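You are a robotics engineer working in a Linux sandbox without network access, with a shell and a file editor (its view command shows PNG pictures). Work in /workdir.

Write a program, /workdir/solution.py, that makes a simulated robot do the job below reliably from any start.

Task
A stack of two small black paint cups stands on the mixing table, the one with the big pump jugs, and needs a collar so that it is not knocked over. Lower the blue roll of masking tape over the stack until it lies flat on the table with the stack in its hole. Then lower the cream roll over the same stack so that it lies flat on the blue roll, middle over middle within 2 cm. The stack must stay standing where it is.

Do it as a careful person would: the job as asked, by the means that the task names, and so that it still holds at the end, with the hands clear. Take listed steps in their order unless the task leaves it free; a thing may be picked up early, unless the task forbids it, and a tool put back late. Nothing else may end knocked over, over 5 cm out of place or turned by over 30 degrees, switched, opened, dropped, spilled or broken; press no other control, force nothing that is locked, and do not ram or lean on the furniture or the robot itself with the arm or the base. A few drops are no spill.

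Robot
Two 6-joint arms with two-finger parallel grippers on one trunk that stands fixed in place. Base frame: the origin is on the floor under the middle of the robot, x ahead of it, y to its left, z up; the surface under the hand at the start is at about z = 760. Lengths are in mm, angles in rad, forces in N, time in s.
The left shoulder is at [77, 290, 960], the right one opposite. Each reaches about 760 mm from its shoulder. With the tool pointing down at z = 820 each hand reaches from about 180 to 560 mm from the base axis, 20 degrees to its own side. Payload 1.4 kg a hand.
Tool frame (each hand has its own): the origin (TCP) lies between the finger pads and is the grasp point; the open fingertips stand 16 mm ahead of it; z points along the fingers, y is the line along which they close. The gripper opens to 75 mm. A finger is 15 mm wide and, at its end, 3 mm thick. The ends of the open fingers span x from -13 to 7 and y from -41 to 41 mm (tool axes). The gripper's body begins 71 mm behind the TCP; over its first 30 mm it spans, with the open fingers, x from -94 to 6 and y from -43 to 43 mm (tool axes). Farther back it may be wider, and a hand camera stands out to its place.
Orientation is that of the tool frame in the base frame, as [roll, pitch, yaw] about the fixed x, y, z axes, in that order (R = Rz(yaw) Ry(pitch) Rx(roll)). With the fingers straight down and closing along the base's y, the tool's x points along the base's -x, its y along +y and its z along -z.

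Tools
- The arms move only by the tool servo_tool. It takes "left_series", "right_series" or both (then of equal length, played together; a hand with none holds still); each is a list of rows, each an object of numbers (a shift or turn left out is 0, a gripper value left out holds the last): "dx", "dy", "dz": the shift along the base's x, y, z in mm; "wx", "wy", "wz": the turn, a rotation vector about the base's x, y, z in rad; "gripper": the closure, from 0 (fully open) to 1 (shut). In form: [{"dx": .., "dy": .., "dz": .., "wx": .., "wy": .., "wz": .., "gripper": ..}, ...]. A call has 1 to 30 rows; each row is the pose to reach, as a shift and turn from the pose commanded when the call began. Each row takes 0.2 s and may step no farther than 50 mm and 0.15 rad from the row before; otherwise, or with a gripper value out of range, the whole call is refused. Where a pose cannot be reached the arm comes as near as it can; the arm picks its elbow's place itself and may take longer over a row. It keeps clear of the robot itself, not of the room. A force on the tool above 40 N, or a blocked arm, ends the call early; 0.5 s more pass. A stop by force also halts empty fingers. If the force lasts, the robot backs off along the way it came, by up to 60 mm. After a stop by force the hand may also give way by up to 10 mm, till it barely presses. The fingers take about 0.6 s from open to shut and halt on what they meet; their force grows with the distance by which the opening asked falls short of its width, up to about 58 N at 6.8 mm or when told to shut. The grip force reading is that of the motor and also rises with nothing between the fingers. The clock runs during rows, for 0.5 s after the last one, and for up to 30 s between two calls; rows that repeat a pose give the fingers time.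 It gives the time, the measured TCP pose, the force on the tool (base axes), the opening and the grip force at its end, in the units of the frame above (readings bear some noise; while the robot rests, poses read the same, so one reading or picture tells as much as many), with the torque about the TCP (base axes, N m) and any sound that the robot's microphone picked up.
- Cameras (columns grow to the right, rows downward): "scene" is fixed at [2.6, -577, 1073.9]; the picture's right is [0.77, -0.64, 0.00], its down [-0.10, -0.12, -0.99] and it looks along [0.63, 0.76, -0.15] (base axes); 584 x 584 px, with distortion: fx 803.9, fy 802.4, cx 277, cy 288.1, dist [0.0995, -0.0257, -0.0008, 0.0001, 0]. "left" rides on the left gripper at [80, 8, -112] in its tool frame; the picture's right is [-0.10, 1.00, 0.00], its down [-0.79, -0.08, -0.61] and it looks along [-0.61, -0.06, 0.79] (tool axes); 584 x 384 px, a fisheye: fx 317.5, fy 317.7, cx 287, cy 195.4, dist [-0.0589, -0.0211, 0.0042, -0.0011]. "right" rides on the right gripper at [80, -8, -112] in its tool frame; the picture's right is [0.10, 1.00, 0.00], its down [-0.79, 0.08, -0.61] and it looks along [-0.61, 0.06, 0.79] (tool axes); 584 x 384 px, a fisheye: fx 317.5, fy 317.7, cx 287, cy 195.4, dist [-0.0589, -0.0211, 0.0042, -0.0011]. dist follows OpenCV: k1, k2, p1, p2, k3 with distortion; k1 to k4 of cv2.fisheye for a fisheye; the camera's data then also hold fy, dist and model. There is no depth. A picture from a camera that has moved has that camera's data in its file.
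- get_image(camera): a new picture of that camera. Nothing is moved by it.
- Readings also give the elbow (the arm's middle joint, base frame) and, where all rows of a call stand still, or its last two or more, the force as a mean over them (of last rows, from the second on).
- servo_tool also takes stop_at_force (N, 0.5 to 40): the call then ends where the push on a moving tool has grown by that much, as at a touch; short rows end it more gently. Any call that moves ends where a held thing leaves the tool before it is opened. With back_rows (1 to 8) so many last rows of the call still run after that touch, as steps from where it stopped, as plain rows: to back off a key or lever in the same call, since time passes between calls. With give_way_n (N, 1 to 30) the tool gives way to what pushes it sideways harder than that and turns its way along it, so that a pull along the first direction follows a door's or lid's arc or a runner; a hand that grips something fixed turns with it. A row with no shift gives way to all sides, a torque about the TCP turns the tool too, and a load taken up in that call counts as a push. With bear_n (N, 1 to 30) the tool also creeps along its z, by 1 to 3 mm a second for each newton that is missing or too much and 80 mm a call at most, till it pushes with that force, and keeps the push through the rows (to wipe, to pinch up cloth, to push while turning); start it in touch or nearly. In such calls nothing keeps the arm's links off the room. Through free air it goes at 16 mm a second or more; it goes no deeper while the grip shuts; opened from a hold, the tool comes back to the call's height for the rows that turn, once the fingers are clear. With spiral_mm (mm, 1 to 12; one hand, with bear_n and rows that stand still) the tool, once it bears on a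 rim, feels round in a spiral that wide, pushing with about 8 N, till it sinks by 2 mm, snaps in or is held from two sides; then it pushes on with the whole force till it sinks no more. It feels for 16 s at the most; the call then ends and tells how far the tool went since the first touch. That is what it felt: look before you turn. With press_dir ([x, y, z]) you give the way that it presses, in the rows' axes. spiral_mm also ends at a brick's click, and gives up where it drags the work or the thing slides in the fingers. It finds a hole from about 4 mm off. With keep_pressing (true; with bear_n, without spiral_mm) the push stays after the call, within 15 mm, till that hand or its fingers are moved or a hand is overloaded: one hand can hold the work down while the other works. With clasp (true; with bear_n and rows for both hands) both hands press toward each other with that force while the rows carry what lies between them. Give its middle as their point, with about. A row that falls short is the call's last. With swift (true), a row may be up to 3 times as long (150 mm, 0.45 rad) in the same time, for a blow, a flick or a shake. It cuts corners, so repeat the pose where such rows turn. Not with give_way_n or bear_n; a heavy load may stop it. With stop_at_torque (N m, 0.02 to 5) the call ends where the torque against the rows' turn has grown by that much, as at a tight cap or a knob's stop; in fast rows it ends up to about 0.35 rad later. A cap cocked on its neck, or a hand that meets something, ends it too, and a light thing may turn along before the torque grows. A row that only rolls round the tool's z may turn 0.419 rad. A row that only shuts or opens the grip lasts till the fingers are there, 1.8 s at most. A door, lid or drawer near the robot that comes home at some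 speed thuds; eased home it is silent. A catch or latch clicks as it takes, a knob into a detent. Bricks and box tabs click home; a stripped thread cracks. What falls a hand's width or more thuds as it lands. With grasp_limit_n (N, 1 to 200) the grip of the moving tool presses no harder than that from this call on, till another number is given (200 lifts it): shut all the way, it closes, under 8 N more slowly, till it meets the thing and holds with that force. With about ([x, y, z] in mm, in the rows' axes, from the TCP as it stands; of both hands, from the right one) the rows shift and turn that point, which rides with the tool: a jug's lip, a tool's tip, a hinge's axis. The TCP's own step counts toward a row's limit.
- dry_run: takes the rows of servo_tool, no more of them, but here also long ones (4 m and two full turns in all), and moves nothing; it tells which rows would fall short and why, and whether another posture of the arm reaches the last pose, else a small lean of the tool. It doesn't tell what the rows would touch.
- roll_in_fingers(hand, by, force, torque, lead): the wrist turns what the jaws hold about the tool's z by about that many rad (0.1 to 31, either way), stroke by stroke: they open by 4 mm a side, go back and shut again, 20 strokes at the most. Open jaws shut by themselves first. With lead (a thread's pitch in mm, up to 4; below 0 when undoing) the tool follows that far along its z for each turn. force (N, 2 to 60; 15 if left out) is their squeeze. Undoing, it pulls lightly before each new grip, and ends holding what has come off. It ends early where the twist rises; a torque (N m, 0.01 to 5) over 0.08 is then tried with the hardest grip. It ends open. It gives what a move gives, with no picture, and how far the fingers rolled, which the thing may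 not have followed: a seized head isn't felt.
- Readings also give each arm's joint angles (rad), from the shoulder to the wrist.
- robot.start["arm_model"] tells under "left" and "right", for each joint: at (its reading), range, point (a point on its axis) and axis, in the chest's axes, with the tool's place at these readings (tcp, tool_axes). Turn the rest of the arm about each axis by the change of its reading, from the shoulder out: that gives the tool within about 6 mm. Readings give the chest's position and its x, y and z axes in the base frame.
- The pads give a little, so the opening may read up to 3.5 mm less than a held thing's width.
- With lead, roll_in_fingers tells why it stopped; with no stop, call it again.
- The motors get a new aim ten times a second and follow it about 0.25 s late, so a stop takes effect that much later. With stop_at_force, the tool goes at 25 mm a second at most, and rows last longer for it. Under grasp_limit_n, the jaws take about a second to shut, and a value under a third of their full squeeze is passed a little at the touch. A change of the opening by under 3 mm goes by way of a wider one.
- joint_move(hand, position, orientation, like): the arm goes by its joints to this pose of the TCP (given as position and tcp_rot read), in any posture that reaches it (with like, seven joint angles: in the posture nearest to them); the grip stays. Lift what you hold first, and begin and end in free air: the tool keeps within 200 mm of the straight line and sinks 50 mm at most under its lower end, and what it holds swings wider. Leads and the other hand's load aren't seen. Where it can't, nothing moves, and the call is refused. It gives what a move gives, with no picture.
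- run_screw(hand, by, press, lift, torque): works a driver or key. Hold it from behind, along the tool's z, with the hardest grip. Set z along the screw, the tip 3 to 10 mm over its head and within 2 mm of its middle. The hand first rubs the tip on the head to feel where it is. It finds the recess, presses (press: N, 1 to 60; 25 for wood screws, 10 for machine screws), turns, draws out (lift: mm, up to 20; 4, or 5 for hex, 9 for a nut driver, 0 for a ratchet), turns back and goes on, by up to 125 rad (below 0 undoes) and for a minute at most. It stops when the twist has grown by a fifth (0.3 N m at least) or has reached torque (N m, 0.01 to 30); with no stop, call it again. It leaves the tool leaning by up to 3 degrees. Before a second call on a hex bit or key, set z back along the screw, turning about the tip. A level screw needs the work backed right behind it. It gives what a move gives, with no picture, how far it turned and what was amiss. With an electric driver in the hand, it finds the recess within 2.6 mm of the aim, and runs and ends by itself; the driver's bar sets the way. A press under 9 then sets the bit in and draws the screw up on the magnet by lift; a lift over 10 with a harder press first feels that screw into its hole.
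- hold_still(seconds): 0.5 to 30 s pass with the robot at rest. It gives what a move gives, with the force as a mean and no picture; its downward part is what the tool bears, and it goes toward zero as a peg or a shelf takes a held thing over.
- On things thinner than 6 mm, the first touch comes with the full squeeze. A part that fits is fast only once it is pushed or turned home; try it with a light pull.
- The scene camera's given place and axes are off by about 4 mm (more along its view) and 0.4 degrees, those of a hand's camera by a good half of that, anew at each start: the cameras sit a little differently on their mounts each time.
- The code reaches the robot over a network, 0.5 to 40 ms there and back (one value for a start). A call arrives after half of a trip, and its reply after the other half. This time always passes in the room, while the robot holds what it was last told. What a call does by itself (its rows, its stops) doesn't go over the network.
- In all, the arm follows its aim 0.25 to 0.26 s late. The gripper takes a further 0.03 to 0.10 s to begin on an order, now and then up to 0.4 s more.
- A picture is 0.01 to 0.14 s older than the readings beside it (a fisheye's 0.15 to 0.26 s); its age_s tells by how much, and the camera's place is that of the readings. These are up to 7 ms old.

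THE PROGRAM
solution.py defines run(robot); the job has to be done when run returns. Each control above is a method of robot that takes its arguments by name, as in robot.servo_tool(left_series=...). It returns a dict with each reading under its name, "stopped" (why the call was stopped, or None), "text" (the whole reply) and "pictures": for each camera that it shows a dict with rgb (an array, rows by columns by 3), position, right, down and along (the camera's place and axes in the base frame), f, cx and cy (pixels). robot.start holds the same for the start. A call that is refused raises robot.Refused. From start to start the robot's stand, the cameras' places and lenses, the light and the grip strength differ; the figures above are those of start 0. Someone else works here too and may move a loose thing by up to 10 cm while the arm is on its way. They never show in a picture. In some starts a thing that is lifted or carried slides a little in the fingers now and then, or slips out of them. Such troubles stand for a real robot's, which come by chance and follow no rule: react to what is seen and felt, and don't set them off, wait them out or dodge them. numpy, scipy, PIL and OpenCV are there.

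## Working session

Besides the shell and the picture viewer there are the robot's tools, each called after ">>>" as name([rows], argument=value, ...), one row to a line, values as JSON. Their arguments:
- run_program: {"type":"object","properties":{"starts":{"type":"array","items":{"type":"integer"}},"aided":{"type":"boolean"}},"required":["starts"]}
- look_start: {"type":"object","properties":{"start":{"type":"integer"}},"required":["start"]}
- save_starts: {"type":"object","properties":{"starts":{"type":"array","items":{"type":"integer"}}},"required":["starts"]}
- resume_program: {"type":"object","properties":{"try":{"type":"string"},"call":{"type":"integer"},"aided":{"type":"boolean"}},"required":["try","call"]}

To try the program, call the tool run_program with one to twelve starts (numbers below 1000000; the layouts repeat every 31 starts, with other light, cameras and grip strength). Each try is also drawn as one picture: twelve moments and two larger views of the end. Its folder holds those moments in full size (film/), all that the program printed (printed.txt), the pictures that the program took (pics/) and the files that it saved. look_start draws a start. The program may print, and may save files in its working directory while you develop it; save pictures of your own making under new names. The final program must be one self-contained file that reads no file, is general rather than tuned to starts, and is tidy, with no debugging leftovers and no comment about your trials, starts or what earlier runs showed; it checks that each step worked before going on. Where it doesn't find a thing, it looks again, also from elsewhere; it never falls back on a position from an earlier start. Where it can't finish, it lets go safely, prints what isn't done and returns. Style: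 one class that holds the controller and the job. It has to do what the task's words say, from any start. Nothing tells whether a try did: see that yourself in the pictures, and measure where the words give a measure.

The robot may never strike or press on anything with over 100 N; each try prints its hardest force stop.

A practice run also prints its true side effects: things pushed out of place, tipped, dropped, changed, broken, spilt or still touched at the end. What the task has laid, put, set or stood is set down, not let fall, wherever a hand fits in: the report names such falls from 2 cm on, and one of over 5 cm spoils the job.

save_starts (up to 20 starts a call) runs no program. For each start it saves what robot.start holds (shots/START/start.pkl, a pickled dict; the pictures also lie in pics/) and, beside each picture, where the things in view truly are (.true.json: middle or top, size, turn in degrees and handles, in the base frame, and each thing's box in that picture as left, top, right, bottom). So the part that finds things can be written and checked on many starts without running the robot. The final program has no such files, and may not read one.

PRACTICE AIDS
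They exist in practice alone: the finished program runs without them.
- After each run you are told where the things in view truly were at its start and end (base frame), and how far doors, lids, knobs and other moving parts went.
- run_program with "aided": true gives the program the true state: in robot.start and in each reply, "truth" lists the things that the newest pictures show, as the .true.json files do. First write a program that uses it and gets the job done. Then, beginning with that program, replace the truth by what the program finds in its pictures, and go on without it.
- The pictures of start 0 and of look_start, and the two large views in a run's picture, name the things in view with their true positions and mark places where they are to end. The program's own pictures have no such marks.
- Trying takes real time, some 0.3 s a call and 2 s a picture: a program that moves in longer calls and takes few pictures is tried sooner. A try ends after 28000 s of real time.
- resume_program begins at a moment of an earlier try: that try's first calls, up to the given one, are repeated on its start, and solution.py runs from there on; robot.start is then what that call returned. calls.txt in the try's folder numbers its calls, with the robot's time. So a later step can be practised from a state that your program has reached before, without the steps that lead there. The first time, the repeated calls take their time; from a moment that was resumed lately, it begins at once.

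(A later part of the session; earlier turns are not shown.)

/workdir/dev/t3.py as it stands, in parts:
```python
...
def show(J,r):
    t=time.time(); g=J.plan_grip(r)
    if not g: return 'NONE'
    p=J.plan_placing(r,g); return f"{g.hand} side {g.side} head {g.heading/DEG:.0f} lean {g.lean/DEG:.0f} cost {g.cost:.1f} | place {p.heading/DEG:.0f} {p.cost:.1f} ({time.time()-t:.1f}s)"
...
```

>>> run_program(starts=[100,101,102,103,104,105,106,107,108,109])

```text
start 100: the program ran to its end; ended at 197 s after 131 calls; force stops 0; side effects: none; picture: runs/021_start100/film.png
truly, at the start (base frame, mm): masking tape middle [540.0, -60.0, 788.0], turned -90.0 degrees; mixing table top [615.0, -581.0, 760.0], turned -90.0 degrees; masking tape middle [570.0, 60.0, 788.0], turned -90.0 degrees; cup lid middle [390.0, -150.0, 809.0], turned -90.0 degrees; small cup of olive paint middle [390.0, -150.0, 796.0], turned -90.0 degrees; cup lid middle [390.0, -150.0, 784.0], turned -90.0 degrees; small cup of olive paint middle [390.0, -150.0, 771.0], turned -90.0 degrees; wide brush middle [533.0, -214.0, 873.0], turned -2.0 degrees; round brush middle [583.0, -187.0, 872.0], turned -122.0 degrees; flat brush middle [581.0, -244.0, 872.0], turned 119.0 degrees; brush pot middle [565.0, -215.0, 815.0], turned -90.0 degrees; stir stick middle [485.0, -440.0, 761.0], turned -88.0 degrees; mixing cup of coral paint middle [550.0, -410.0, 775.0], turned 67.0 degrees; mixing cup of blue paint middle [610.0, -330.0, 775.0], turned -12.0 degrees; small canvas middle [570.0, 0.0, 768.0], turned 0.0 degrees; cup lid middle [715.0, -180.0, 791.0], turned -167.0 degrees
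truly, at the end (base frame, mm): masking tape middle [384.0, -152.0, 772.0], turned -97.0 degrees; mixing table top [615.0, -581.0, 760.0], turned -90.0 degrees; masking tape middle [393.0, -149.0, 797.0], turned -111.0 degrees; cup lid middle [396.0, -148.0, 809.0], turned -90.0 degrees; small cup of olive paint middle [396.0, -148.0, 796.0], turned -90.0 degrees; wide brush middle [533.0, -214.0, 873.0], turned -2.0 degrees; stir stick middle [485.0, -440.0, 761.0], turned -88.0 degrees; flat brush middle [581.0, -244.0, 872.0], turned 119.0 degrees; round brush middle [583.0, -187.0, 872.0], turned -122.0 degrees; mixing cup of coral paint middle [550.0, -410.0, 775.0], turned 67.0 degrees; brush pot middle [565.0, -215.0, 815.0], turned -90.0 degrees; mixing cup of blue paint middle [610.0, -330.0, 775.0], turned -12.0 degrees; mixing cup of white paint middle [545.0, -570.0, 775.0], turned 179.0 degrees; mixing cup of yellow paint middle [605.0, -490.0, 775.0], turned -26.0 degrees; cup lid middle [674.0, 428.0, 822.0], turned 4.0 degrees; cup of black paint middle [674.0, 428.0, 806.0], turned 4.0 degrees
Done: both rolls lie flat round the stack.

start 101: the program ran to its end; ended at 143 s after 102 calls; force stops 0; side effects: none; picture: runs/021_start101/film.png
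truly, at the start (base frame, mm): masking tape middle [540.0, -10.0, 788.0], turned -90.0 degrees; mixing table top [615.0, -531.0, 760.0], turned -90.0 degrees; masking tape middle [570.0, 110.0, 788.0], turned -90.0 degrees; cup lid middle [390.0, -100.0, 809.0], turned -90.0 degrees; small cup of olive paint middle [390.0, -100.0, 796.0], turned -90.0 degrees; cup lid middle [390.0, -100.0, 784.0], turned -90.0 degrees; small cup of olive paint middle [390.0, -100.0, 771.0], turned -90.0 degrees; wide brush middle [533.0, -164.0, 873.0], turned -2.0 degrees; round brush middle [583.0, -137.0, 872.0], turned -122.0 degrees; flat brush middle [581.0, -194.0, 872.0], turned 119.0 degrees; brush pot middle [565.0, -165.0, 815.0], turned -90.0 degrees; small canvas middle [570.0, 50.0, 768.0], turned 0.0 degrees; stir stick middle [485.0, -390.0, 761.0], turned -88.0 degrees; mixing cup of coral paint middle [550.0, -360.0, 775.0], turned 67.0 degrees; mixing cup of blue paint middle [610.0, -280.0, 775.0], turned -12.0 degrees; portion cup middle [710.0, 120.0, 775.0], turned 139.0 degrees
truly, at the end (base frame, mm): masking tape middle [382.0, -103.0, 772.0], turned -104.0 degrees; mixing table top [615.0, -531.0, 760.0], turned -90.0 degrees; masking tape middle [389.0, -101.0, 797.0], turned -120.0 degrees; cup lid middle [393.0, -99.0, 809.0], turned -89.0 degrees; stir stick middle [485.0, -390.0, 761.0], turned -88.0 degrees; wide brush middle [533.0, -164.0, 873.0], turned -2.0 degrees; small cup of olive paint middle [393.0, -99.0, 796.0], turned -89.0 degrees; flat brush middle [581.0, -194.0, 872.0], turned 119.0 degrees; mixing cup of coral paint middle [550.0, -360.0, 775.0], turned 67.0 degrees; round brush middle [583.0, -137.0, 872.0], turned -122.0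 degrees; brush pot middle [565.0, -165.0, 815.0], turned -90.0 degrees; mixing cup of white paint middle [545.0, -520.0, 775.0], turned 179.0 degrees; mixing cup of blue paint middle [610.0, -280.0, 775.0], turned -12.0 degrees; mixing cup of yellow paint middle [605.0, -440.0, 775.0], turned -26.0 degrees; water cup middle [550.0, -625.0, 803.0], turned -90.0 degrees; cup lid middle [674.0, 478.0, 822.0], turned 4.0 degrees
Done: both rolls lie flat round the stack.

start 102: the program ran to its end; ended at 155 s after 104 calls; force stops 0; side effects: none; picture: runs/021_start102/film.png
truly, at the start (base frame, mm): masking tape middle [590.0, -10.0, 788.0], turned -90.0 degrees; mixing table top [665.0, -531.0, 760.0], turned -90.0 degrees; masking tape middle [620.0, 110.0, 788.0], turned -90.0 degrees; cup lid middle [440.0, -100.0, 809.0], turned -90.0 degrees; small cup of olive paint middle [440.0, -100.0, 796.0], turned -90.0 degrees; cup lid middle [440.0, -100.0, 784.0], turned -90.0 degrees; small cup of olive paint middle [440.0, -100.0, 771.0], turned -90.0 degrees; wide brush middle [583.0, -164.0, 873.0], turned -2.0 degrees; round brush middle [633.0, -136.0, 872.0], turned -122.0 degrees; flat brush middle [631.0, -194.0, 872.0], turned 119.0 degrees; brush pot middle [615.0, -165.0, 815.0], turned -90.0 degrees; small canvas middle [620.0, 50.0, 768.0], turned 0.0 degrees; stir stick middle [535.0, -390.0, 761.0], turned -88.0 degrees; mixing cup of coral paint middle [600.0, -360.0, 775.0], turned 67.0 degrees; mixing cup of blue paint middle [660.0, -280.0, 775.0], turned -12.0 degrees
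truly, at the end (base frame, mm): masking tape middle [435.0, -104.0, 772.0], turned -89.0 degrees; mixing table top [665.0, -531.0, 760.0], turned -90.0 degrees; masking tape middle [441.0, -101.0, 797.0], turned -97.0 degrees; cup lid middle [444.0, -98.0, 809.0], turned -91.0 degrees; stir stick middle [535.0, -390.0, 761.0], turned -88.0 degrees; small cup of olive paint middle [444.0, -98.0, 796.0], turned -91.0 degrees; wide brush middle [583.0, -164.0, 873.0], turned -2.0 degrees; mixing cup of coral paint middle [600.0, -360.0, 775.0], turned 67.0 degrees; flat brush middle [631.0, -194.0, 872.0], turned 119.0 degrees; round brush middle [633.0, -136.0, 872.0], turned -122.0 degrees; brush pot middle [615.0, -165.0, 815.0], turned -90.0 degrees; mixing cup of white paint middle [595.0, -520.0, 775.0], turned 179.0 degrees; mixing cup of blue paint middle [660.0, -280.0, 775.0], turned -12.0 degrees; mixing cup of yellow paint middle [655.0, -440.0, 775.0], turned -26.0 degrees
Done: both rolls lie flat round the stack.

start 103: the program ran to its end; ended at 162 s after 106 calls; force stops 0; side effects: none; picture: runs/021_start103/film.png
truly, at the start (base frame, mm): masking tape middle [540.0, -60.0, 788.0], turned -90.0 degrees; mixing table top [615.0, -581.0, 760.0], turned -90.0 degrees; masking tape middle [570.0, 60.0, 788.0], turned -90.0 degrees; cup lid middle [390.0, -150.0, 809.0], turned -90.0 degrees; small cup of olive paint middle [390.0, -150.0, 796.0], turned -90.0 degrees; cup lid middle [390.0, -150.0, 784.0], turned -90.0 degrees; wide brush middle [533.0, -214.0, 873.0], turned -2.0 degrees; small cup of olive paint middle [390.0, -150.0, 771.0], turned -90.0 degrees; flat brush middle [581.0, -244.0, 872.0],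 turned 119.0 degrees; round brush middle [583.0, -187.0, 872.0], turned -122.0 degrees; brush pot middle [565.0, -215.0, 815.0], turned -90.0 degrees; stir stick middle [485.0, -440.0, 761.0], turned -88.0 degrees; small canvas middle [570.0, 0.0, 768.0], turned 0.0 degrees; mixing cup of coral paint middle [550.0, -410.0, 775.0], turned 67.0 degrees; mixing cup of blue paint middle [610.0, -330.0, 775.0], turned -12.0 degrees; cup lid middle [705.0, -265.0, 791.0], turned -111.0 degrees
truly, at the end (base frame, mm): masking tape middle [384.0, -152.0, 772.0], turned -96.0 degrees; mixing table top [615.0, -581.0, 760.0], turned -90.0 degrees; masking tape middle [392.0, -150.0, 797.0], turned -118.0 degrees; cup lid middle [398.0, -146.0, 809.0], turned -92.0 degrees; small cup of olive paint middle [398.0, -146.0, 796.0], turned -92.0 degrees; wide brush middle [533.0, -214.0, 873.0], turned -2.0 degrees; stir stick middle [485.0, -440.0, 761.0], turned -88.0 degrees; flat brush middle [581.0, -244.0, 872.0], turned 119.0 degrees; round brush middle [583.0, -187.0, 872.0], turned -122.0 degrees; mixing cup of coral paint middle [550.0, -410.0, 775.0], turned 67.0 degrees; brush pot middle [565.0, -215.0, 815.0], turned -90.0 degrees; mixing cup of blue paint middle [610.0, -330.0, 775.0], turned -12.0 degrees; mixing cup of white paint middle [545.0, -570.0, 775.0], turned 179.0 degrees; mixing cup of yellow paint middle [605.0, -490.0, 775.0], turned -26.0 degrees; cup lid middle [674.0, 428.0, 822.0], turned 4.0 degrees; cup of black paint middle [674.0, 428.0, 806.0], turned 4.0 degrees
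Done: both rolls lie flat round the stack.

start 104: the program ran to its end; ended at 152 s after 104 calls; force stops 0; side effects: none; picture: runs/021_start104/film.png
truly, at the start (base frame, mm): masking tape middle [540.0, -10.0, 788.0], turned -90.0 degrees; mixing table top [615.0, -531.0, 760.0], turned -90.0 degrees; masking tape middle [570.0, 110.0, 788.0], turned -90.0 degrees; cup lid middle [390.0, -100.0, 809.0], turned -90.0 degrees; small cup of olive paint middle [390.0, -100.0, 796.0], turned -90.0 degrees; cup lid middle [390.0, -100.0, 784.0], turned -90.0 degrees; small cup of olive paint middle [390.0, -100.0, 771.0], turned -90.0 degrees; wide brush middle [533.0, -164.0, 873.0], turned -2.0 degrees; round brush middle [583.0, -137.0, 872.0], turned -122.0 degrees; flat brush middle [581.0, -194.0, 872.0], turned 119.0 degrees; small canvas middle [570.0, 50.0, 768.0], turned 0.0 degrees; brush pot middle [565.0, -165.0, 815.0], turned -90.0 degrees; stir stick middle [485.0, -390.0, 761.0], turned -88.0 degrees; mixing cup of coral paint middle [550.0, -360.0, 775.0], turned 67.0 degrees; mixing cup of blue paint middle [610.0, -280.0, 775.0], turned -12.0 degrees; portion cup middle [710.0, 120.0, 775.0], turned 139.0 degrees
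truly, at the end (base frame, mm): masking tape middle [383.0, -103.0, 772.0], turned -105.0 degrees; mixing table top [615.0, -531.0, 760.0], turned -90.0 degrees; masking tape middle [390.0, -103.0, 797.0], turned -125.0 degrees; stir stick middle [485.0, -390.0, 761.0], turned -88.0 degrees; cup lid middle [394.0, -99.0, 809.0], turned -90.0 degrees; wide brush middle [533.0, -164.0, 873.0], turned -2.0 degrees; small cup of olive paint middle [394.0, -99.0, 796.0], turned -90.0 degrees; mixing cup of coral paint middle [550.0, -360.0, 775.0], turned 67.0 degrees; flat brush middle [581.0, -194.0, 872.0], turned 119.0 degrees; round brush middle [583.0, -137.0, 872.0], turned -122.0 degrees; brush pot middle [565.0, -165.0, 815.0], turned -90.0 degrees; mixing cup of white paint middle [545.0, -520.0, 775.0], turned 179.0 degrees; mixing cup of blue paint middle [610.0, -280.0, 775.0], turned -12.0 degrees; mixing cup of yellow paint middle [605.0, -440.0, 775.0], turned -26.0 degrees; water cup middle [550.0, -625.0, 803.0], turned -90.0 degrees
Done: both rolls lie flat round the stack.

start 105: the program ran to its end; ended at 177 s after 115 calls; force stops 0; side effects: none; picture: runs/021_start105/film.png
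truly, at the start (base frame, mm): masking tape middle [590.0, -10.0, 788.0], turned -90.0 degrees; mixing table top [665.0, -531.0, 760.0], turned -90.0 degrees; masking tape middle [620.0, 110.0, 788.0], turned -90.0 degrees; cup lid middle [440.0, -100.0, 809.0], turned -90.0 degrees; small cup of olive paint middle [440.0, -100.0, 796.0], turned -90.0 degrees; cup lid middle [440.0, -100.0, 784.0], turned -90.0 degrees; small cup of olive paint middle [440.0, -100.0, 771.0], turned -90.0 degrees; wide brush middle [583.0, -164.0, 873.0], turned -2.0 degrees; round brush middle [633.0, -137.0, 872.0], turned -122.0 degrees; flat brush middle [631.0, -194.0, 872.0], turned 119.0 degrees; brush pot middle [615.0, -165.0, 815.0], turned -90.0 degrees; small canvas middle [620.0, 50.0, 768.0], turned 0.0 degrees; stir stick middle [535.0, -390.0, 761.0], turned -88.0 degrees; mixing cup of coral paint middle [600.0, -360.0, 775.0], turned 67.0 degrees; mixing cup of blue paint middle [660.0, -280.0, 775.0], turned -12.0 degrees
truly, at the end (base frame, mm): masking tape middle [433.0, -96.0, 772.0], turned -99.0 degrees; mixing table top [665.0, -531.0, 760.0], turned -90.0 degrees; masking tape middle [438.0, -102.0, 797.0], turned -108.0 degrees; cup lid middle [442.0, -100.0, 809.0], turned -90.0 degrees; small cup of olive paint middle [442.0, -100.0, 796.0], turned -90.0 degrees; stir stick middle [535.0, -390.0, 761.0], turned -88.0 degrees; wide brush middle [583.0, -164.0, 873.0], turned -2.0 degrees; mixing cup of coral paint middle [600.0, -360.0, 775.0], turned 67.0 degrees; flat brush middle [631.0, -194.0, 872.0], turned 119.0 degrees; brush pot middle [615.0, -165.0, 815.0], turned -90.0 degrees; round brush middle [633.0, -137.0, 872.0], turned -122.0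 degrees; mixing cup of white paint middle [595.0, -520.0, 775.0], turned 179.0 degrees; mixing cup of blue paint middle [660.0, -280.0, 775.0], turned -12.0 degrees; mixing cup of yellow paint middle [655.0, -440.0, 775.0], turned -26.0 degrees
Done: both rolls lie flat round the stack.

start 106: the program ran to its end; ended at 273 s after 174 calls; force stops 0; side effects: none; picture: runs/021_start106/film.png
truly, at the start (base frame, mm): masking tape middle [540.0, -60.0, 788.0], turned -90.0 degrees; mixing table top [615.0, -581.0, 760.0], turned -90.0 degrees; masking tape middle [570.0, 60.0, 788.0], turned -90.0 degrees; cup lid middle [390.0, -150.0, 809.0], turned -90.0 degrees; small cup of olive paint middle [390.0, -150.0, 796.0], turned -90.0 degrees; cup lid middle [390.0, -150.0, 784.0], turned -90.0 degrees; small cup of olive paint middle [390.0, -150.0, 771.0], turned -90.0 degrees; wide brush middle [533.0, -214.0, 873.0], turned -2.0 degrees; round brush middle [583.0, -187.0, 872.0], turned -122.0 degrees; flat brush middle [581.0, -244.0, 872.0], turned 119.0 degrees; brush pot middle [565.0, -215.0, 815.0], turned -90.0 degrees; small canvas middle [570.0, 0.0, 768.0], turned 0.0 degrees; stir stick middle [485.0, -440.0, 761.0], turned -88.0 degrees; mixing cup of blue paint middle [610.0, -330.0, 775.0], turned -12.0 degrees; mixing cup of coral paint middle [550.0, -410.0, 775.0], turned 67.0 degrees; portion cup middle [710.0, 70.0, 775.0], turned 139.0 degrees
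truly, at the end (base frame, mm): masking tape middle [384.0, -154.0, 772.0], turned -106.0 degrees; mixing table top [615.0, -581.0, 760.0], turned -90.0 degrees; masking tape middle [389.0, -154.0, 797.0], turned -154.0 degrees; cup lid middle [393.0, -149.0, 809.0], turned -90.0 degrees; small cup of olive paint middle [393.0, -149.0, 796.0], turned -90.0 degrees; wide brush middle [533.0, -214.0, 873.0], turned -2.0 degrees; stir stick middle [485.0, -440.0, 761.0], turned -88.0 degrees; flat brush middle [581.0, -244.0, 872.0], turned 119.0 degrees; round brush middle [583.0, -187.0, 872.0], turned -122.0 degrees; mixing cup of coral paint middle [550.0, -410.0, 775.0], turned 67.0 degrees; brush pot middle [565.0, -215.0, 815.0], turned -90.0 degrees; mixing cup of blue paint middle [610.0, -330.0, 775.0], turned -12.0 degrees; mixing cup of white paint middle [545.0, -570.0, 775.0], turned 179.0 degrees; mixing cup of yellow paint middle [605.0, -490.0, 775.0], turned -26.0 degrees; cup lid middle [674.0, 428.0, 822.0], turned 4.0 degrees; cup of black paint middle [674.0, 428.0, 806.0], turned 4.0 degrees
Done: both rolls lie flat round the stack.

start 107: the program ran to its end; ended at 146 s after 106 calls; force stops 0; side effects: none; picture: runs/021_start107/film.png
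truly, at the start (base frame, mm): masking tape middle [540.0, -10.0, 788.0], turned -90.0 degrees; mixing table top [615.0, -531.0, 760.0], turned -90.0 degrees; masking tape middle [570.0, 110.0, 788.0], turned -90.0 degrees; cup lid middle [390.0, -100.0, 809.0], turned -90.0 degrees; small cup of olive paint middle [390.0, -100.0, 796.0], turned -90.0 degrees; cup lid middle [390.0, -100.0, 784.0], turned -90.0 degrees; small cup of olive paint middle [390.0, -100.0, 771.0], turned -90.0 degrees; wide brush middle [533.0, -164.0, 873.0], turned -2.0 degrees; round brush middle [583.0, -137.0, 872.0], turned -122.0 degrees; flat brush middle [581.0, -194.0, 872.0], turned 119.0 degrees; brush pot middle [565.0, -165.0, 815.0], turned -90.0 degrees; small canvas middle [570.0, 50.0, 768.0], turned 0.0 degrees; stir stick middle [485.0, -390.0, 761.0], turned -88.0 degrees; mixing cup of coral paint middle [550.0, -360.0, 775.0], turned 67.0 degrees; mixing cup of blue paint middle [610.0, -280.0, 775.0], turned -12.0 degrees; cup lid middle [705.0, -215.0, 791.0], turned -111.0 degrees
truly, at the end (base frame, mm): masking tape middle [384.0, -104.0, 772.0], turned -97.0 degrees; mixing table top [615.0, -531.0, 760.0], turned -90.0 degrees; masking tape middle [391.0, -101.0, 797.0], turned -118.0 degrees; stir stick middle [485.0, -390.0, 761.0], turned -88.0 degrees; cup lid middle [396.0, -98.0, 809.0], turned -90.0 degrees; wide brush middle [533.0, -164.0, 873.0], turned -2.0 degrees; small cup of olive paint middle [396.0, -98.0, 796.0], turned -90.0 degrees; mixing cup of coral paint middle [550.0, -360.0, 775.0], turned 67.0 degrees; flat brush middle [581.0, -194.0, 872.0], turned 119.0 degrees; round brush middle [583.0, -137.0, 872.0], turned -122.0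 degrees; brush pot middle [565.0, -165.0, 815.0], turned -90.0 degrees; mixing cup of white paint middle [545.0, -520.0, 775.0], turned 179.0 degrees; mixing cup of blue paint middle [610.0, -280.0, 775.0], turned -12.0 degrees; mixing cup of yellow paint middle [605.0, -440.0, 775.0], turned -26.0 degrees; water cup middle [550.0, -625.0, 803.0], turned -90.0 degrees; cup lid middle [674.0, 478.0, 822.0], turned 4.0 degrees
Done: both rolls lie flat round the stack.

start 108: the program ran to its end; ended at 162 s after 102 calls; force stops 0; side effects: none; picture: runs/021_start108/film.png
truly, at the start (base frame, mm): masking tape middle [590.0, -10.0, 788.0], turned -90.0 degrees; mixing table top [665.0, -531.0, 760.0], turned -90.0 degrees; masking tape middle [620.0, 110.0, 788.0], turned -90.0 degrees; cup lid middle [440.0, -100.0, 809.0], turned -90.0 degrees; small cup of olive paint middle [440.0, -100.0, 796.0], turned -90.0 degrees; cup lid middle [440.0, -100.0, 784.0], turned -90.0 degrees; small cup of olive paint middle [440.0, -100.0, 771.0], turned -90.0 degrees; wide brush middle [583.0, -164.0, 873.0], turned -2.0 degrees; round brush middle [633.0, -137.0, 872.0], turned -122.0 degrees; flat brush middle [631.0, -194.0, 872.0], turned 119.0 degrees; brush pot middle [615.0, -165.0, 815.0], turned -90.0 degrees; small canvas middle [620.0, 50.0, 768.0], turned 0.0 degrees; stir stick middle [535.0, -390.0, 761.0], turned -88.0 degrees; mixing cup of coral paint middle [600.0, -360.0, 775.0], turned 67.0 degrees; mixing cup of blue paint middle [660.0, -280.0, 775.0], turned -12.0 degrees
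truly, at the end (base frame, mm): masking tape middle [434.0, -105.0, 772.0], turned -95.0 degrees; mixing table top [665.0, -531.0, 760.0], turned -90.0 degrees; masking tape middle [440.0, -102.0, 797.0], turned -105.0 degrees; cup lid middle [443.0, -98.0, 809.0], turned -91.0 degrees; small cup of olive paint middle [443.0, -98.0, 796.0], turned -91.0 degrees; stir stick middle [535.0, -390.0, 761.0], turned -88.0 degrees; wide brush middle [583.0, -164.0, 873.0], turned -2.0 degrees; mixing cup of coral paint middle [600.0, -360.0, 775.0], turned 67.0 degrees; flat brush middle [631.0, -194.0, 872.0], turned 119.0 degrees; brush pot middle [615.0, -165.0, 815.0], turned -90.0 degrees; round brush middle [633.0, -137.0, 872.0], turned -122.0 degrees; mixing cup of white paint middle [595.0, -520.0, 775.0], turned 179.0 degrees; mixing cup of blue paint middle [660.0, -280.0, 775.0], turned -12.0 degrees; mixing cup of yellow paint middle [655.0, -440.0, 775.0], turned -26.0 degrees
Done: both rolls lie flat round the stack.

start 109: the program ran to its end; ended at 153 s after 104 calls; force stops 0; side effects: none; picture: runs/021_start109/film.png
truly, at the start (base frame, mm): masking tape middle [540.0, -60.0, 788.0], turned -90.0 degrees; mixing table top [615.0, -581.0, 760.0], turned -90.0 degrees; masking tape middle [570.0, 60.0, 788.0], turned -90.0 degrees; cup lid middle [390.0, -150.0, 809.0], turned -90.0 degrees; wide brush middle [533.0, -214.0, 873.0], turned -2.0 degrees; small cup of olive paint middle [390.0, -150.0, 796.0], turned -90.0 degrees; cup lid middle [390.0, -150.0, 784.0], turned -90.0 degrees; small cup of olive paint middle [390.0, -150.0, 771.0], turned -90.0 degrees; flat brush middle [581.0, -244.0, 872.0],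 turned 119.0 degrees; round brush middle [583.0, -187.0, 872.0], turned -122.0 degrees; brush pot middle [565.0, -215.0, 815.0], turned -90.0 degrees; stir stick middle [485.0, -440.0, 761.0], turned -88.0 degrees; mixing cup of coral paint middle [550.0, -410.0, 775.0], turned 67.0 degrees; mixing cup of blue paint middle [610.0, -330.0, 775.0], turned -12.0 degrees; small canvas middle [570.0, 0.0, 768.0], turned 0.0 degrees; mixing cup of yellow paint middle [605.0, -490.0, 775.0], turned -26.0 degrees
truly, at the end (base frame, mm): masking tape middle [384.0, -154.0, 772.0], turned -98.0 degrees; mixing table top [615.0, -581.0, 760.0], turned -90.0 degrees; masking tape middle [388.0, -152.0, 797.0], turned -115.0 degrees; cup lid middle [392.0, -149.0, 809.0], turned -90.0 degrees; small cup of olive paint middle [392.0, -149.0, 796.0], turned -90.0 degrees; wide brush middle [533.0, -214.0, 873.0], turned -2.0 degrees; stir stick middle [485.0, -440.0, 761.0], turned -88.0 degrees; flat brush middle [581.0, -244.0, 872.0], turned 119.0 degrees; round brush middle [583.0, -187.0, 872.0], turned -122.0 degrees; mixing cup of coral paint middle [550.0, -410.0, 775.0], turned 67.0 degrees; brush pot middle [565.0, -215.0, 815.0], turned -90.0 degrees; mixing cup of blue paint middle [610.0, -330.0, 775.0], turned -12.0 degrees; mixing cup of white paint middle [545.0, -570.0, 775.0], turned 179.0 degrees; mixing cup of yellow paint middle [605.0, -490.0, 775.0], turned -26.0 degrees; cup lid middle [674.0, 428.0, 822.0], turned 4.0 degrees; cup of black paint middle [674.0, 428.0, 806.0], turned 4.0 degrees
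Done: both rolls lie flat round the stack.
```

```bash
cd /workdir && ls runs/021_start106 runs/021_start106/film && head -5 runs/021_start106/calls.txt && for s in 100 101 102 103 104 105 106 107 108 109; do echo "== $s"; grep -n -i -E "left the tool|slip|stopp|thud|refus|reach|sound" runs/021_start$s/calls.txt | cut -c1-260; done
```

```text
runs/021_start106:
calls.txt
film
film.png
pics
printed.txt
solution.py

runs/021_start106/film:
00_0s.png
01_22s.png
02_45s.png
03_62s.png
04_82s.png
05_104s.png
06_125s.png
07_157s.png
08_176s.png
09_208s.png
10_255s.png
11_273s.png
1 4.4 s servo_tool
2 4.4 s get_image
3 8.9 s get_image
4 13.3 s get_image
5 21.8 s servo_tool
== 100
== 101
== 102
== 103
== 104
== 105
== 106
== 107
== 108
== 109
```

View /workdir/runs/021_start106/film.png

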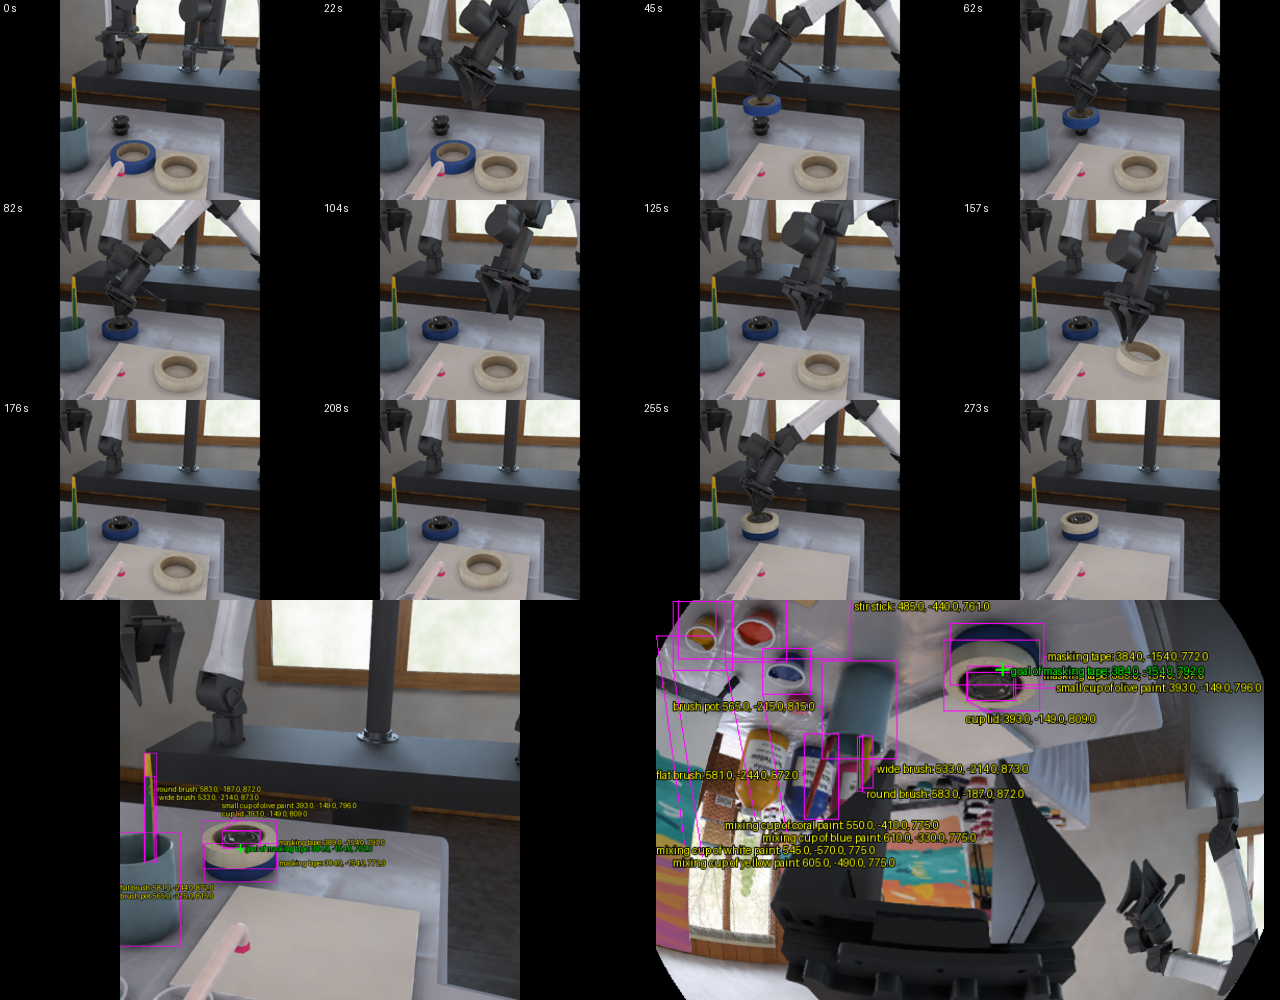

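```bash
cd /workdir && awk '{printf "%s:%s:%s ", $1,$2,substr($4,1,1)} END{print ""}' runs/021_start106/calls.txt; ls runs/021_start106/pics | grep png | tr '\n' ' '; echo; cat runs/021_start106/pics/$(ls runs/021_start106/pics | grep json | head -1); echo; cat dev/tail.py; cat dev/t18.py; cat dev/t6.py
```

```text
1:4.4:s 2:4.4:g 3:8.9:g 4:13.3:g 5:21.8:s 6:21.8:g 7:24.6:s 8:24.6:g 9:27.4:s 10:27.4:g 11:29.6:s 12:29.6:g 13:32.1:s 14:32.1:g 15:33.8:s 16:33.8:g 17:35.9:s 18:38.0:s 19:39.3:s 20:39.4:g 21:42.3:s 22:42.3:g 23:45.1:s 24:45.1:g 25:47.5:g 26:48.7:g 27:51.4:s 28:51.4:g 29:53.4:s 30:53.4:g 31:56.7:s 32:56.8:g 33:60.1:s 34:60.1:g 35:62.1:s 36:62.1:g 37:65.3:s 38:65.3:g 39:68.7:s 40:68.7:g 41:72.2:s 42:72.2:g 43:75.4:s 44:75.4:g 45:77.0:s 46:77.0:g 47:78.9:s 48:80.0:s 49:81.5:s 50:82.9:s 51:84.0:s 52:86.1:s 53:86.1:g 54:88.2:s 55:93.7:s 56:93.7:g 57:94.2:g 58:96.7:g 59:104.1:s 60:104.1:g 61:107.7:s 62:107.7:g 63:110.0:s 64:110.0:g 65:112.3:s 66:112.4:g 67:114.3:s 68:114.4:g 69:116.1:s 70:118.5:s 71:119.8:s 72:121.0:s 73:122.1:s 74:122.1:g 75:124.9:s 76:129.4:s 77:129.4:g 78:130.1:g 79:132.8:g 80:139.6:s 81:139.6:g 82:142.4:s 83:142.4:g 84:144.4:s 85:144.4:g 86:146.5:s 87:146.5:g 88:148.5:s 89:148.6:g 90:150.4:s 91:152.5:s 92:153.8:s 93:153.8:g 94:156.7:s 95:158.0:s 96:159.3:s 97:160.7:s 98:162.0:s 99:163.1:s 100:164.7:s 101:166.0:s 102:167.1:s 103:168.2:s 104:168.2:g 105:171.2:s 106:175.7:s 107:175.7:g 108:176.2:g 109:178.5:g 110:184.8:s 111:184.8:g 112:187.9:s 113:187.9:g 114:189.9:s 115:189.9:g 116:191.9:s 117:191.9:g 118:194.9:s 119:194.9:g 120:197.8:s 121:199.9:s 122:201.2:s 123:202.2:s 124:202.2:g 125:208.3:s 126:208.3:g 127:208.9:g 128:211.2:g 129:217.8:s 130:217.8:g 131:220.0:s 132:220.0:g 133:222.1:s 134:222.1:g 135:224.2:s 136:224.2:g 137:227.3:s 138:227.4:g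 139:230.4:s 140:232.5:s 141:233.9:s 142:233.9:g 143:237.2:s 144:237.2:g 145:240.1:s 146:240.1:g 147:240.9:g 148:241.3:g 149:243.3:s 150:243.3:g 151:245.3:s 152:245.3:g 153:247.3:s 154:247.3:g 155:249.2:s 156:249.2:g 157:251.2:s 158:251.2:g 159:253.1:s 160:253.1:g 161:255.1:s 162:255.1:g 163:256.9:s 164:258.0:s 165:259.6:s 166:260.9:s 167:262.0:s 168:263.6:s 169:263.6:g 170:265.7:s 171:271.4:s 172:271.4:g 173:271.9:g 174:273.1:g 
000_left.png 000_right.png 000_scene.png 002_scene.png 003_left.png 004_right.png 008_left.png 010_left.png 013_left.png 015_left.png 017_left.png 020_left.png 025_left.png 027_left.png 030_left.png 031_right.png 032_scene.png 034_left.png 036_left.png 039_left.png 041_left.png 044_left.png 046_left.png 049_left.png 051_left.png 054_left.png 056_left.png 064_left.png 069_scene.png 070_left.png 071_right.png 074_left.png 076_left.png 079_left.png 081_left.png 083_left.png 090_left.png 094_scene.png 095_left.png 096_right.png 099_left.png 101_left.png 103_left.png 105_left.png 108_left.png 112_left.png 125_left.png 129_scene.png 130_left.png 131_right.png 133_left.png 136_left.png 138_left.png 140_left.png 142_left.png 148_left.png 150_scene.png 151_left.png 152_right.png 154_left.png 157_left.png 159_left.png 161_left.png 163_left.png 168_left.png 170_left.png 172_left.png 173_right.png 174_scene.png 176_left.png 178_left.png 180_left.png 182_left.png 184_left.png 186_left.png 189_left.png 196_left.png 200_scene.png 201_left.png 202_right.png 
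{"position": [241.9, 98.7, 1077.0], "right": [0.101, 0.9948, -0.0087], "down": [0.7871, -0.0745, 0.6124], "along": [0.6085, -0.0688, -0.7905], "f": 317.5, "cx": 287.0, "cy": 195.4, "fy": 317.7, "dist": [-0.0589, -0.0211, 0.0042, -0.0011], "model": "fisheye", "age_s": 0.242}


# ===== development logging (not part of the final program) =====
import pickle as _pk, traceback as _tb
_LOG=[]; _FITS=[]; _OUT=[]
_print=print
def print(*a):
    _OUT.append('!! '+' '.join(map(str,a))); _print(*a)
def _f(v,n=1): return '['+' '.join(f'{x:.{n}f}' for x in v)+']'
class _Proxy:
    def __init__(s,r): s._r=r; s.start=r.start; s.Refused=r.Refused; s.n=0; s.last=None; _LOG.append(dict(kind='start',reply={k:v for k,v in r.start.items() if k!='pictures'}))
    def __getattr__(s,name):
        fn=getattr(s._r,name)
        def call(**kw):
            rep=fn(**kw); s.n+=1; s.last=rep
            _LOG.append(dict(kind=name,n=s.n,kw=kw,reply=rep))
            if name!='get_image':
                for h in HANDS:
                    if h+'_series' in kw:
                        row=kw[h+'_series'][-1]
                        _OUT.append(f"{s.n:3d} t{rep['t']} {h[0]} d{_f([row.get(k,0) for k in('dx','dy','dz')])} -> {rep[h+'_position']} w{rep[h+'_grip_width']} F{_f(rep[h+'_wrist_force'],0)} {rep['stopped'] or ''}"+''.join(' | '+l for l in rep['text'].split('\n') if 'reach' in l or 'sound' in l or 'heard' in l))
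            return rep
        return call
_fit0=fit_thing
def fit_thing(view,name,guess,others,doubt):
    f=_fit0(view,name,guess,others,doubt)
    _FITS.append(dict(name=name,guess=guess,others=others,doubt=doubt,fit=None if f is None else dict(vars(f))))
    return f
class _Dbg(CollarJob):
    def take_view(s,c):
        s._v=super().take_view(c); s._e=_LOG[-1]; s._e.update(camera=c,anchor=s._v.anchor,opening=s._v.opening); return s._v
    def look(s,camera,*a,**k):
        _FITS.clear(); seen=super().look(camera,*a,**k); s._e['wanted']=set(a[0]) if a else set()
        e=s._e; e.update(fits=list(_FITS),seen=seen,places={n:s.place(n) for n in s.known()},cam=s.camera(s._v),tools={h:s.tool(h) for h in HANDS},holder=dict(s.holder),poses=dict(s.poses))
        txt=[]
        for n in s.known():
            fs=[f['fit'] for f in _FITS if f['name'].replace('top cup','stack')==n and f['fit']]
            b=max(fs,key=lambda f:f['support']) if fs else None
            if n=='pot' and n not in seen: continue
            txt.append(f"{n[0].upper() if n in seen else n[0]}{'*' if n in s.holder else ''}{_f(s.place(n)[:3,3],1 if n!='pot' else 0)}"+(f"{slant(s.place(n))/DEG:.1f}d" if n in ROLLS else '')+(f"({b['support']:.2f}/{b['share']:.2f})" if b else ''))
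        _OUT.append(f"{e['n']:3d} LOOK {camera} "+' '.join(txt))
        return seen
    def plan_grip(s,*a,**k):
        g=super().plan_grip(*a,**k)
        if g: _OUT.append(f"PLAN {a[0]} {g.hand} side {g.side} head {g.heading/DEG:.0f} lean {g.lean/DEG:.0f} cost {g.cost:.1f}")
        return g
    def note_grasp(s,*a): _LOG.append(dict(kind='grasp',n=-1,a=a)); super().note_grasp(*a)
    def note_release(s,*a): _LOG.append(dict(kind='release',n=-1,a=a)); super().note_release(*a)
    def line_up(s,*a):
        g=super().line_up(*a)
        _OUT.append(f"LINEUP head {g.heading/DEG:.0f} cost {g.cost:.1f}" if g else "LINEUP failed"); return g
def run(robot):
    try: _Dbg(_Proxy(robot)).run()
    except Exception: print(_tb.format_exc())
    finally:
        _pk.dump(_LOG,open('log.pkl','wb')); open('trace.txt','w').write('\n'.join(_OUT)+'\n')
"""when do rolls leave the hand"""
import sys,pickle,numpy as np
for run in sys.argv[1:]:
    L=pickle.load(open(run+'/log.pkl','rb')); held={}; out=[]
    for e in L[1:]:
        if e['kind']!='servo_tool': continue
        r=e['reply']
        for h in ('left','right'):
            rows=e['kw'].get(h+'_series')
            if not rows: continue
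            g=rows[-1].get('gripper')
            if g==1 and 10<r[h+'_grip_width']<28: held[h]=(r['t'],np.array(r[h+'_position']))
            elif h in held and g is not None: out.append(f"ok {r['t']-held.pop(h)[0]:.0f}s")
            elif h in held and (r[h+'_grip_width']<10 or 'left the tool' in str(r['stopped'])):
                t,p=held.pop(h); out.append(f"LOST n{e['n']} {r['t']-t:.1f}s d{np.round(r[h+'_position']-p)}")
    if 'LOST' in ''.join(out): print(run[5:],' | '.join(out))
import sys; sys.path.insert(0,'dev')
from t2 import *
def crop(v,pose,half,size=400,gamma=.6):
    c=project(v.picture,transform(pose,np.array([0,0,25.]))); half=int(half*v.picture['f']/norm(pose[:3,3]+pose[:3,2]*25))
    k=size/(2*half); M=np.array([[k,0,size/2-k*c[0]],[0,k,size/2-k*c[1]]])
    im=cv2.warpAffine((255*(v.picture['rgb'][...,::-1]/255.)**gamma).astype(np.uint8),M,(size,size),flags=cv2.INTER_CUBIC)
    return im[::-1,::-1].copy() if v.opening is not None else im
def view_of(e):
    c=e['camera']; v=make_view(e['reply']['pictures'][c],*(() if c=='scene' else (e['anchor'],e['opening']))); v.name=c; return v
if __name__=='__main__':
    L=pickle.load(open(sys.argv[1]+'/log.pkl','rb')); name=sys.argv[2]; ims=[]
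    for n in map(int,sys.argv[3].split(',')):
        e=[e for e in L if e.get('n')==n][0]; v=view_of(e)
        fs=[f for f in e['fits'] if f['name']==name and f['fit']]
        f=max(fs,key=lambda f:f['fit']['support']) if fs else None
        pose=f['fit']['pose'] if f else inv(e['cam'])@e['places'][name]
        ims+=[crop(v,pose,50 if name=='stack' else 80),draw(v,name,pose,f['others'] if f else {})]
        cv2.putText(ims[-1],str(n),(5,25),0,.8,(0,255,255),2)
    cv2.imwrite('dev/show.png',mont(ims,4,1))
```

View /workdir/runs/021_start100/film.png

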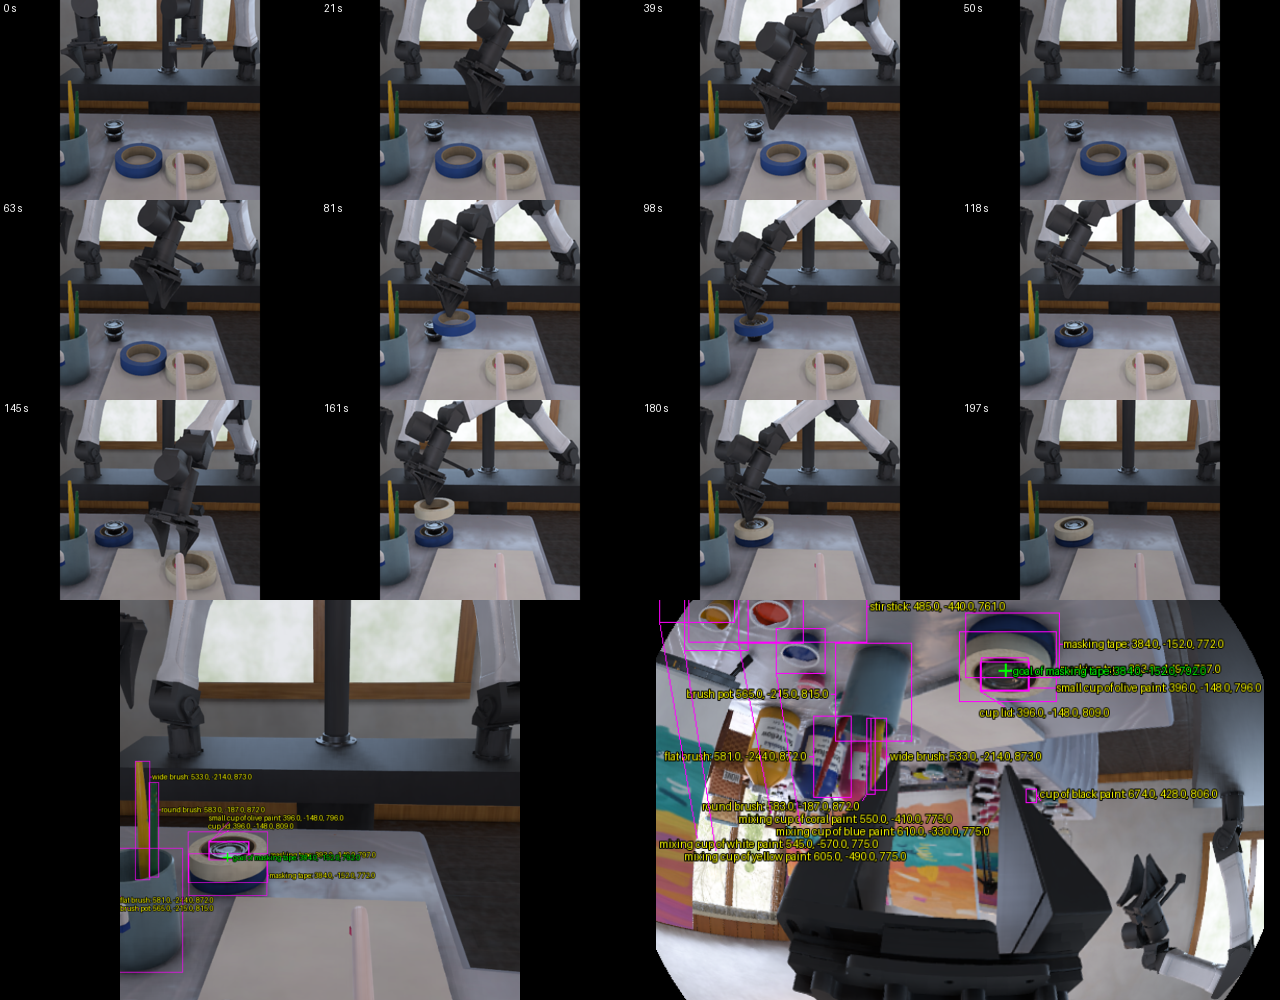

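View /workdir/runs/021_start105/film.png

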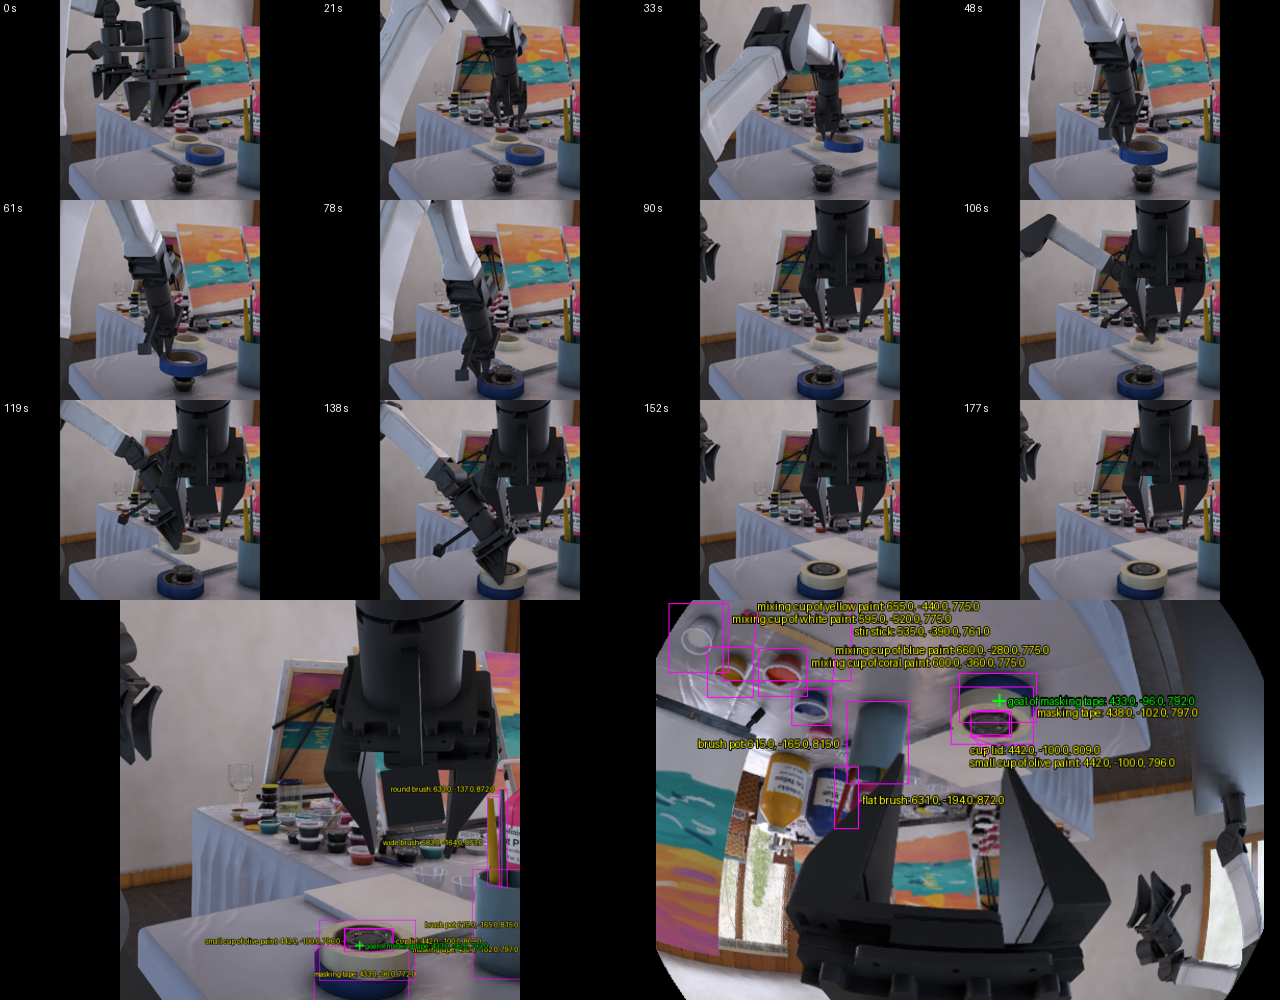

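```bash
cd /workdir && python3 - <<'EOF'
import cv2,numpy as np
d='runs/021_start106/pics/'
names=['083_left','090_left','094_scene','108_left','112_left','125_left','142_left','148_left','150_scene','163_left','168_left','170_left']
ims=[]
for n in names:
    im=cv2.imread(d+n+'.png')
    if 'left' in n: im=im[::-1,::-1]
    else: im=im[200:]
    im=cv2.resize(im,(500,329)).copy(); cv2.putText(im,n,(5,25),0,.8,(0,255,255),2); ims.append(im)
cv2.imwrite('dev/show.png',np.vstack([np.hstack(ims[i:i+3]) for i in range(0,12,3)]))
EOF
python3 dev/t18.py runs/01[4-9]_* runs/020_* 2>&1 | cut -c1-220
```

```text
Traceback (most recent call last):
  File "/workdir/dev/t18.py", line 4, in <module>
    L=pickle.load(open(run+'/log.pkl','rb')); held={}; out=[]
                  ~~~~^^^^^^^^^^^^^^^^^^^^^
FileNotFoundError: [Errno 2] No such file or directory: 'runs/014_start0/log.pkl'
```

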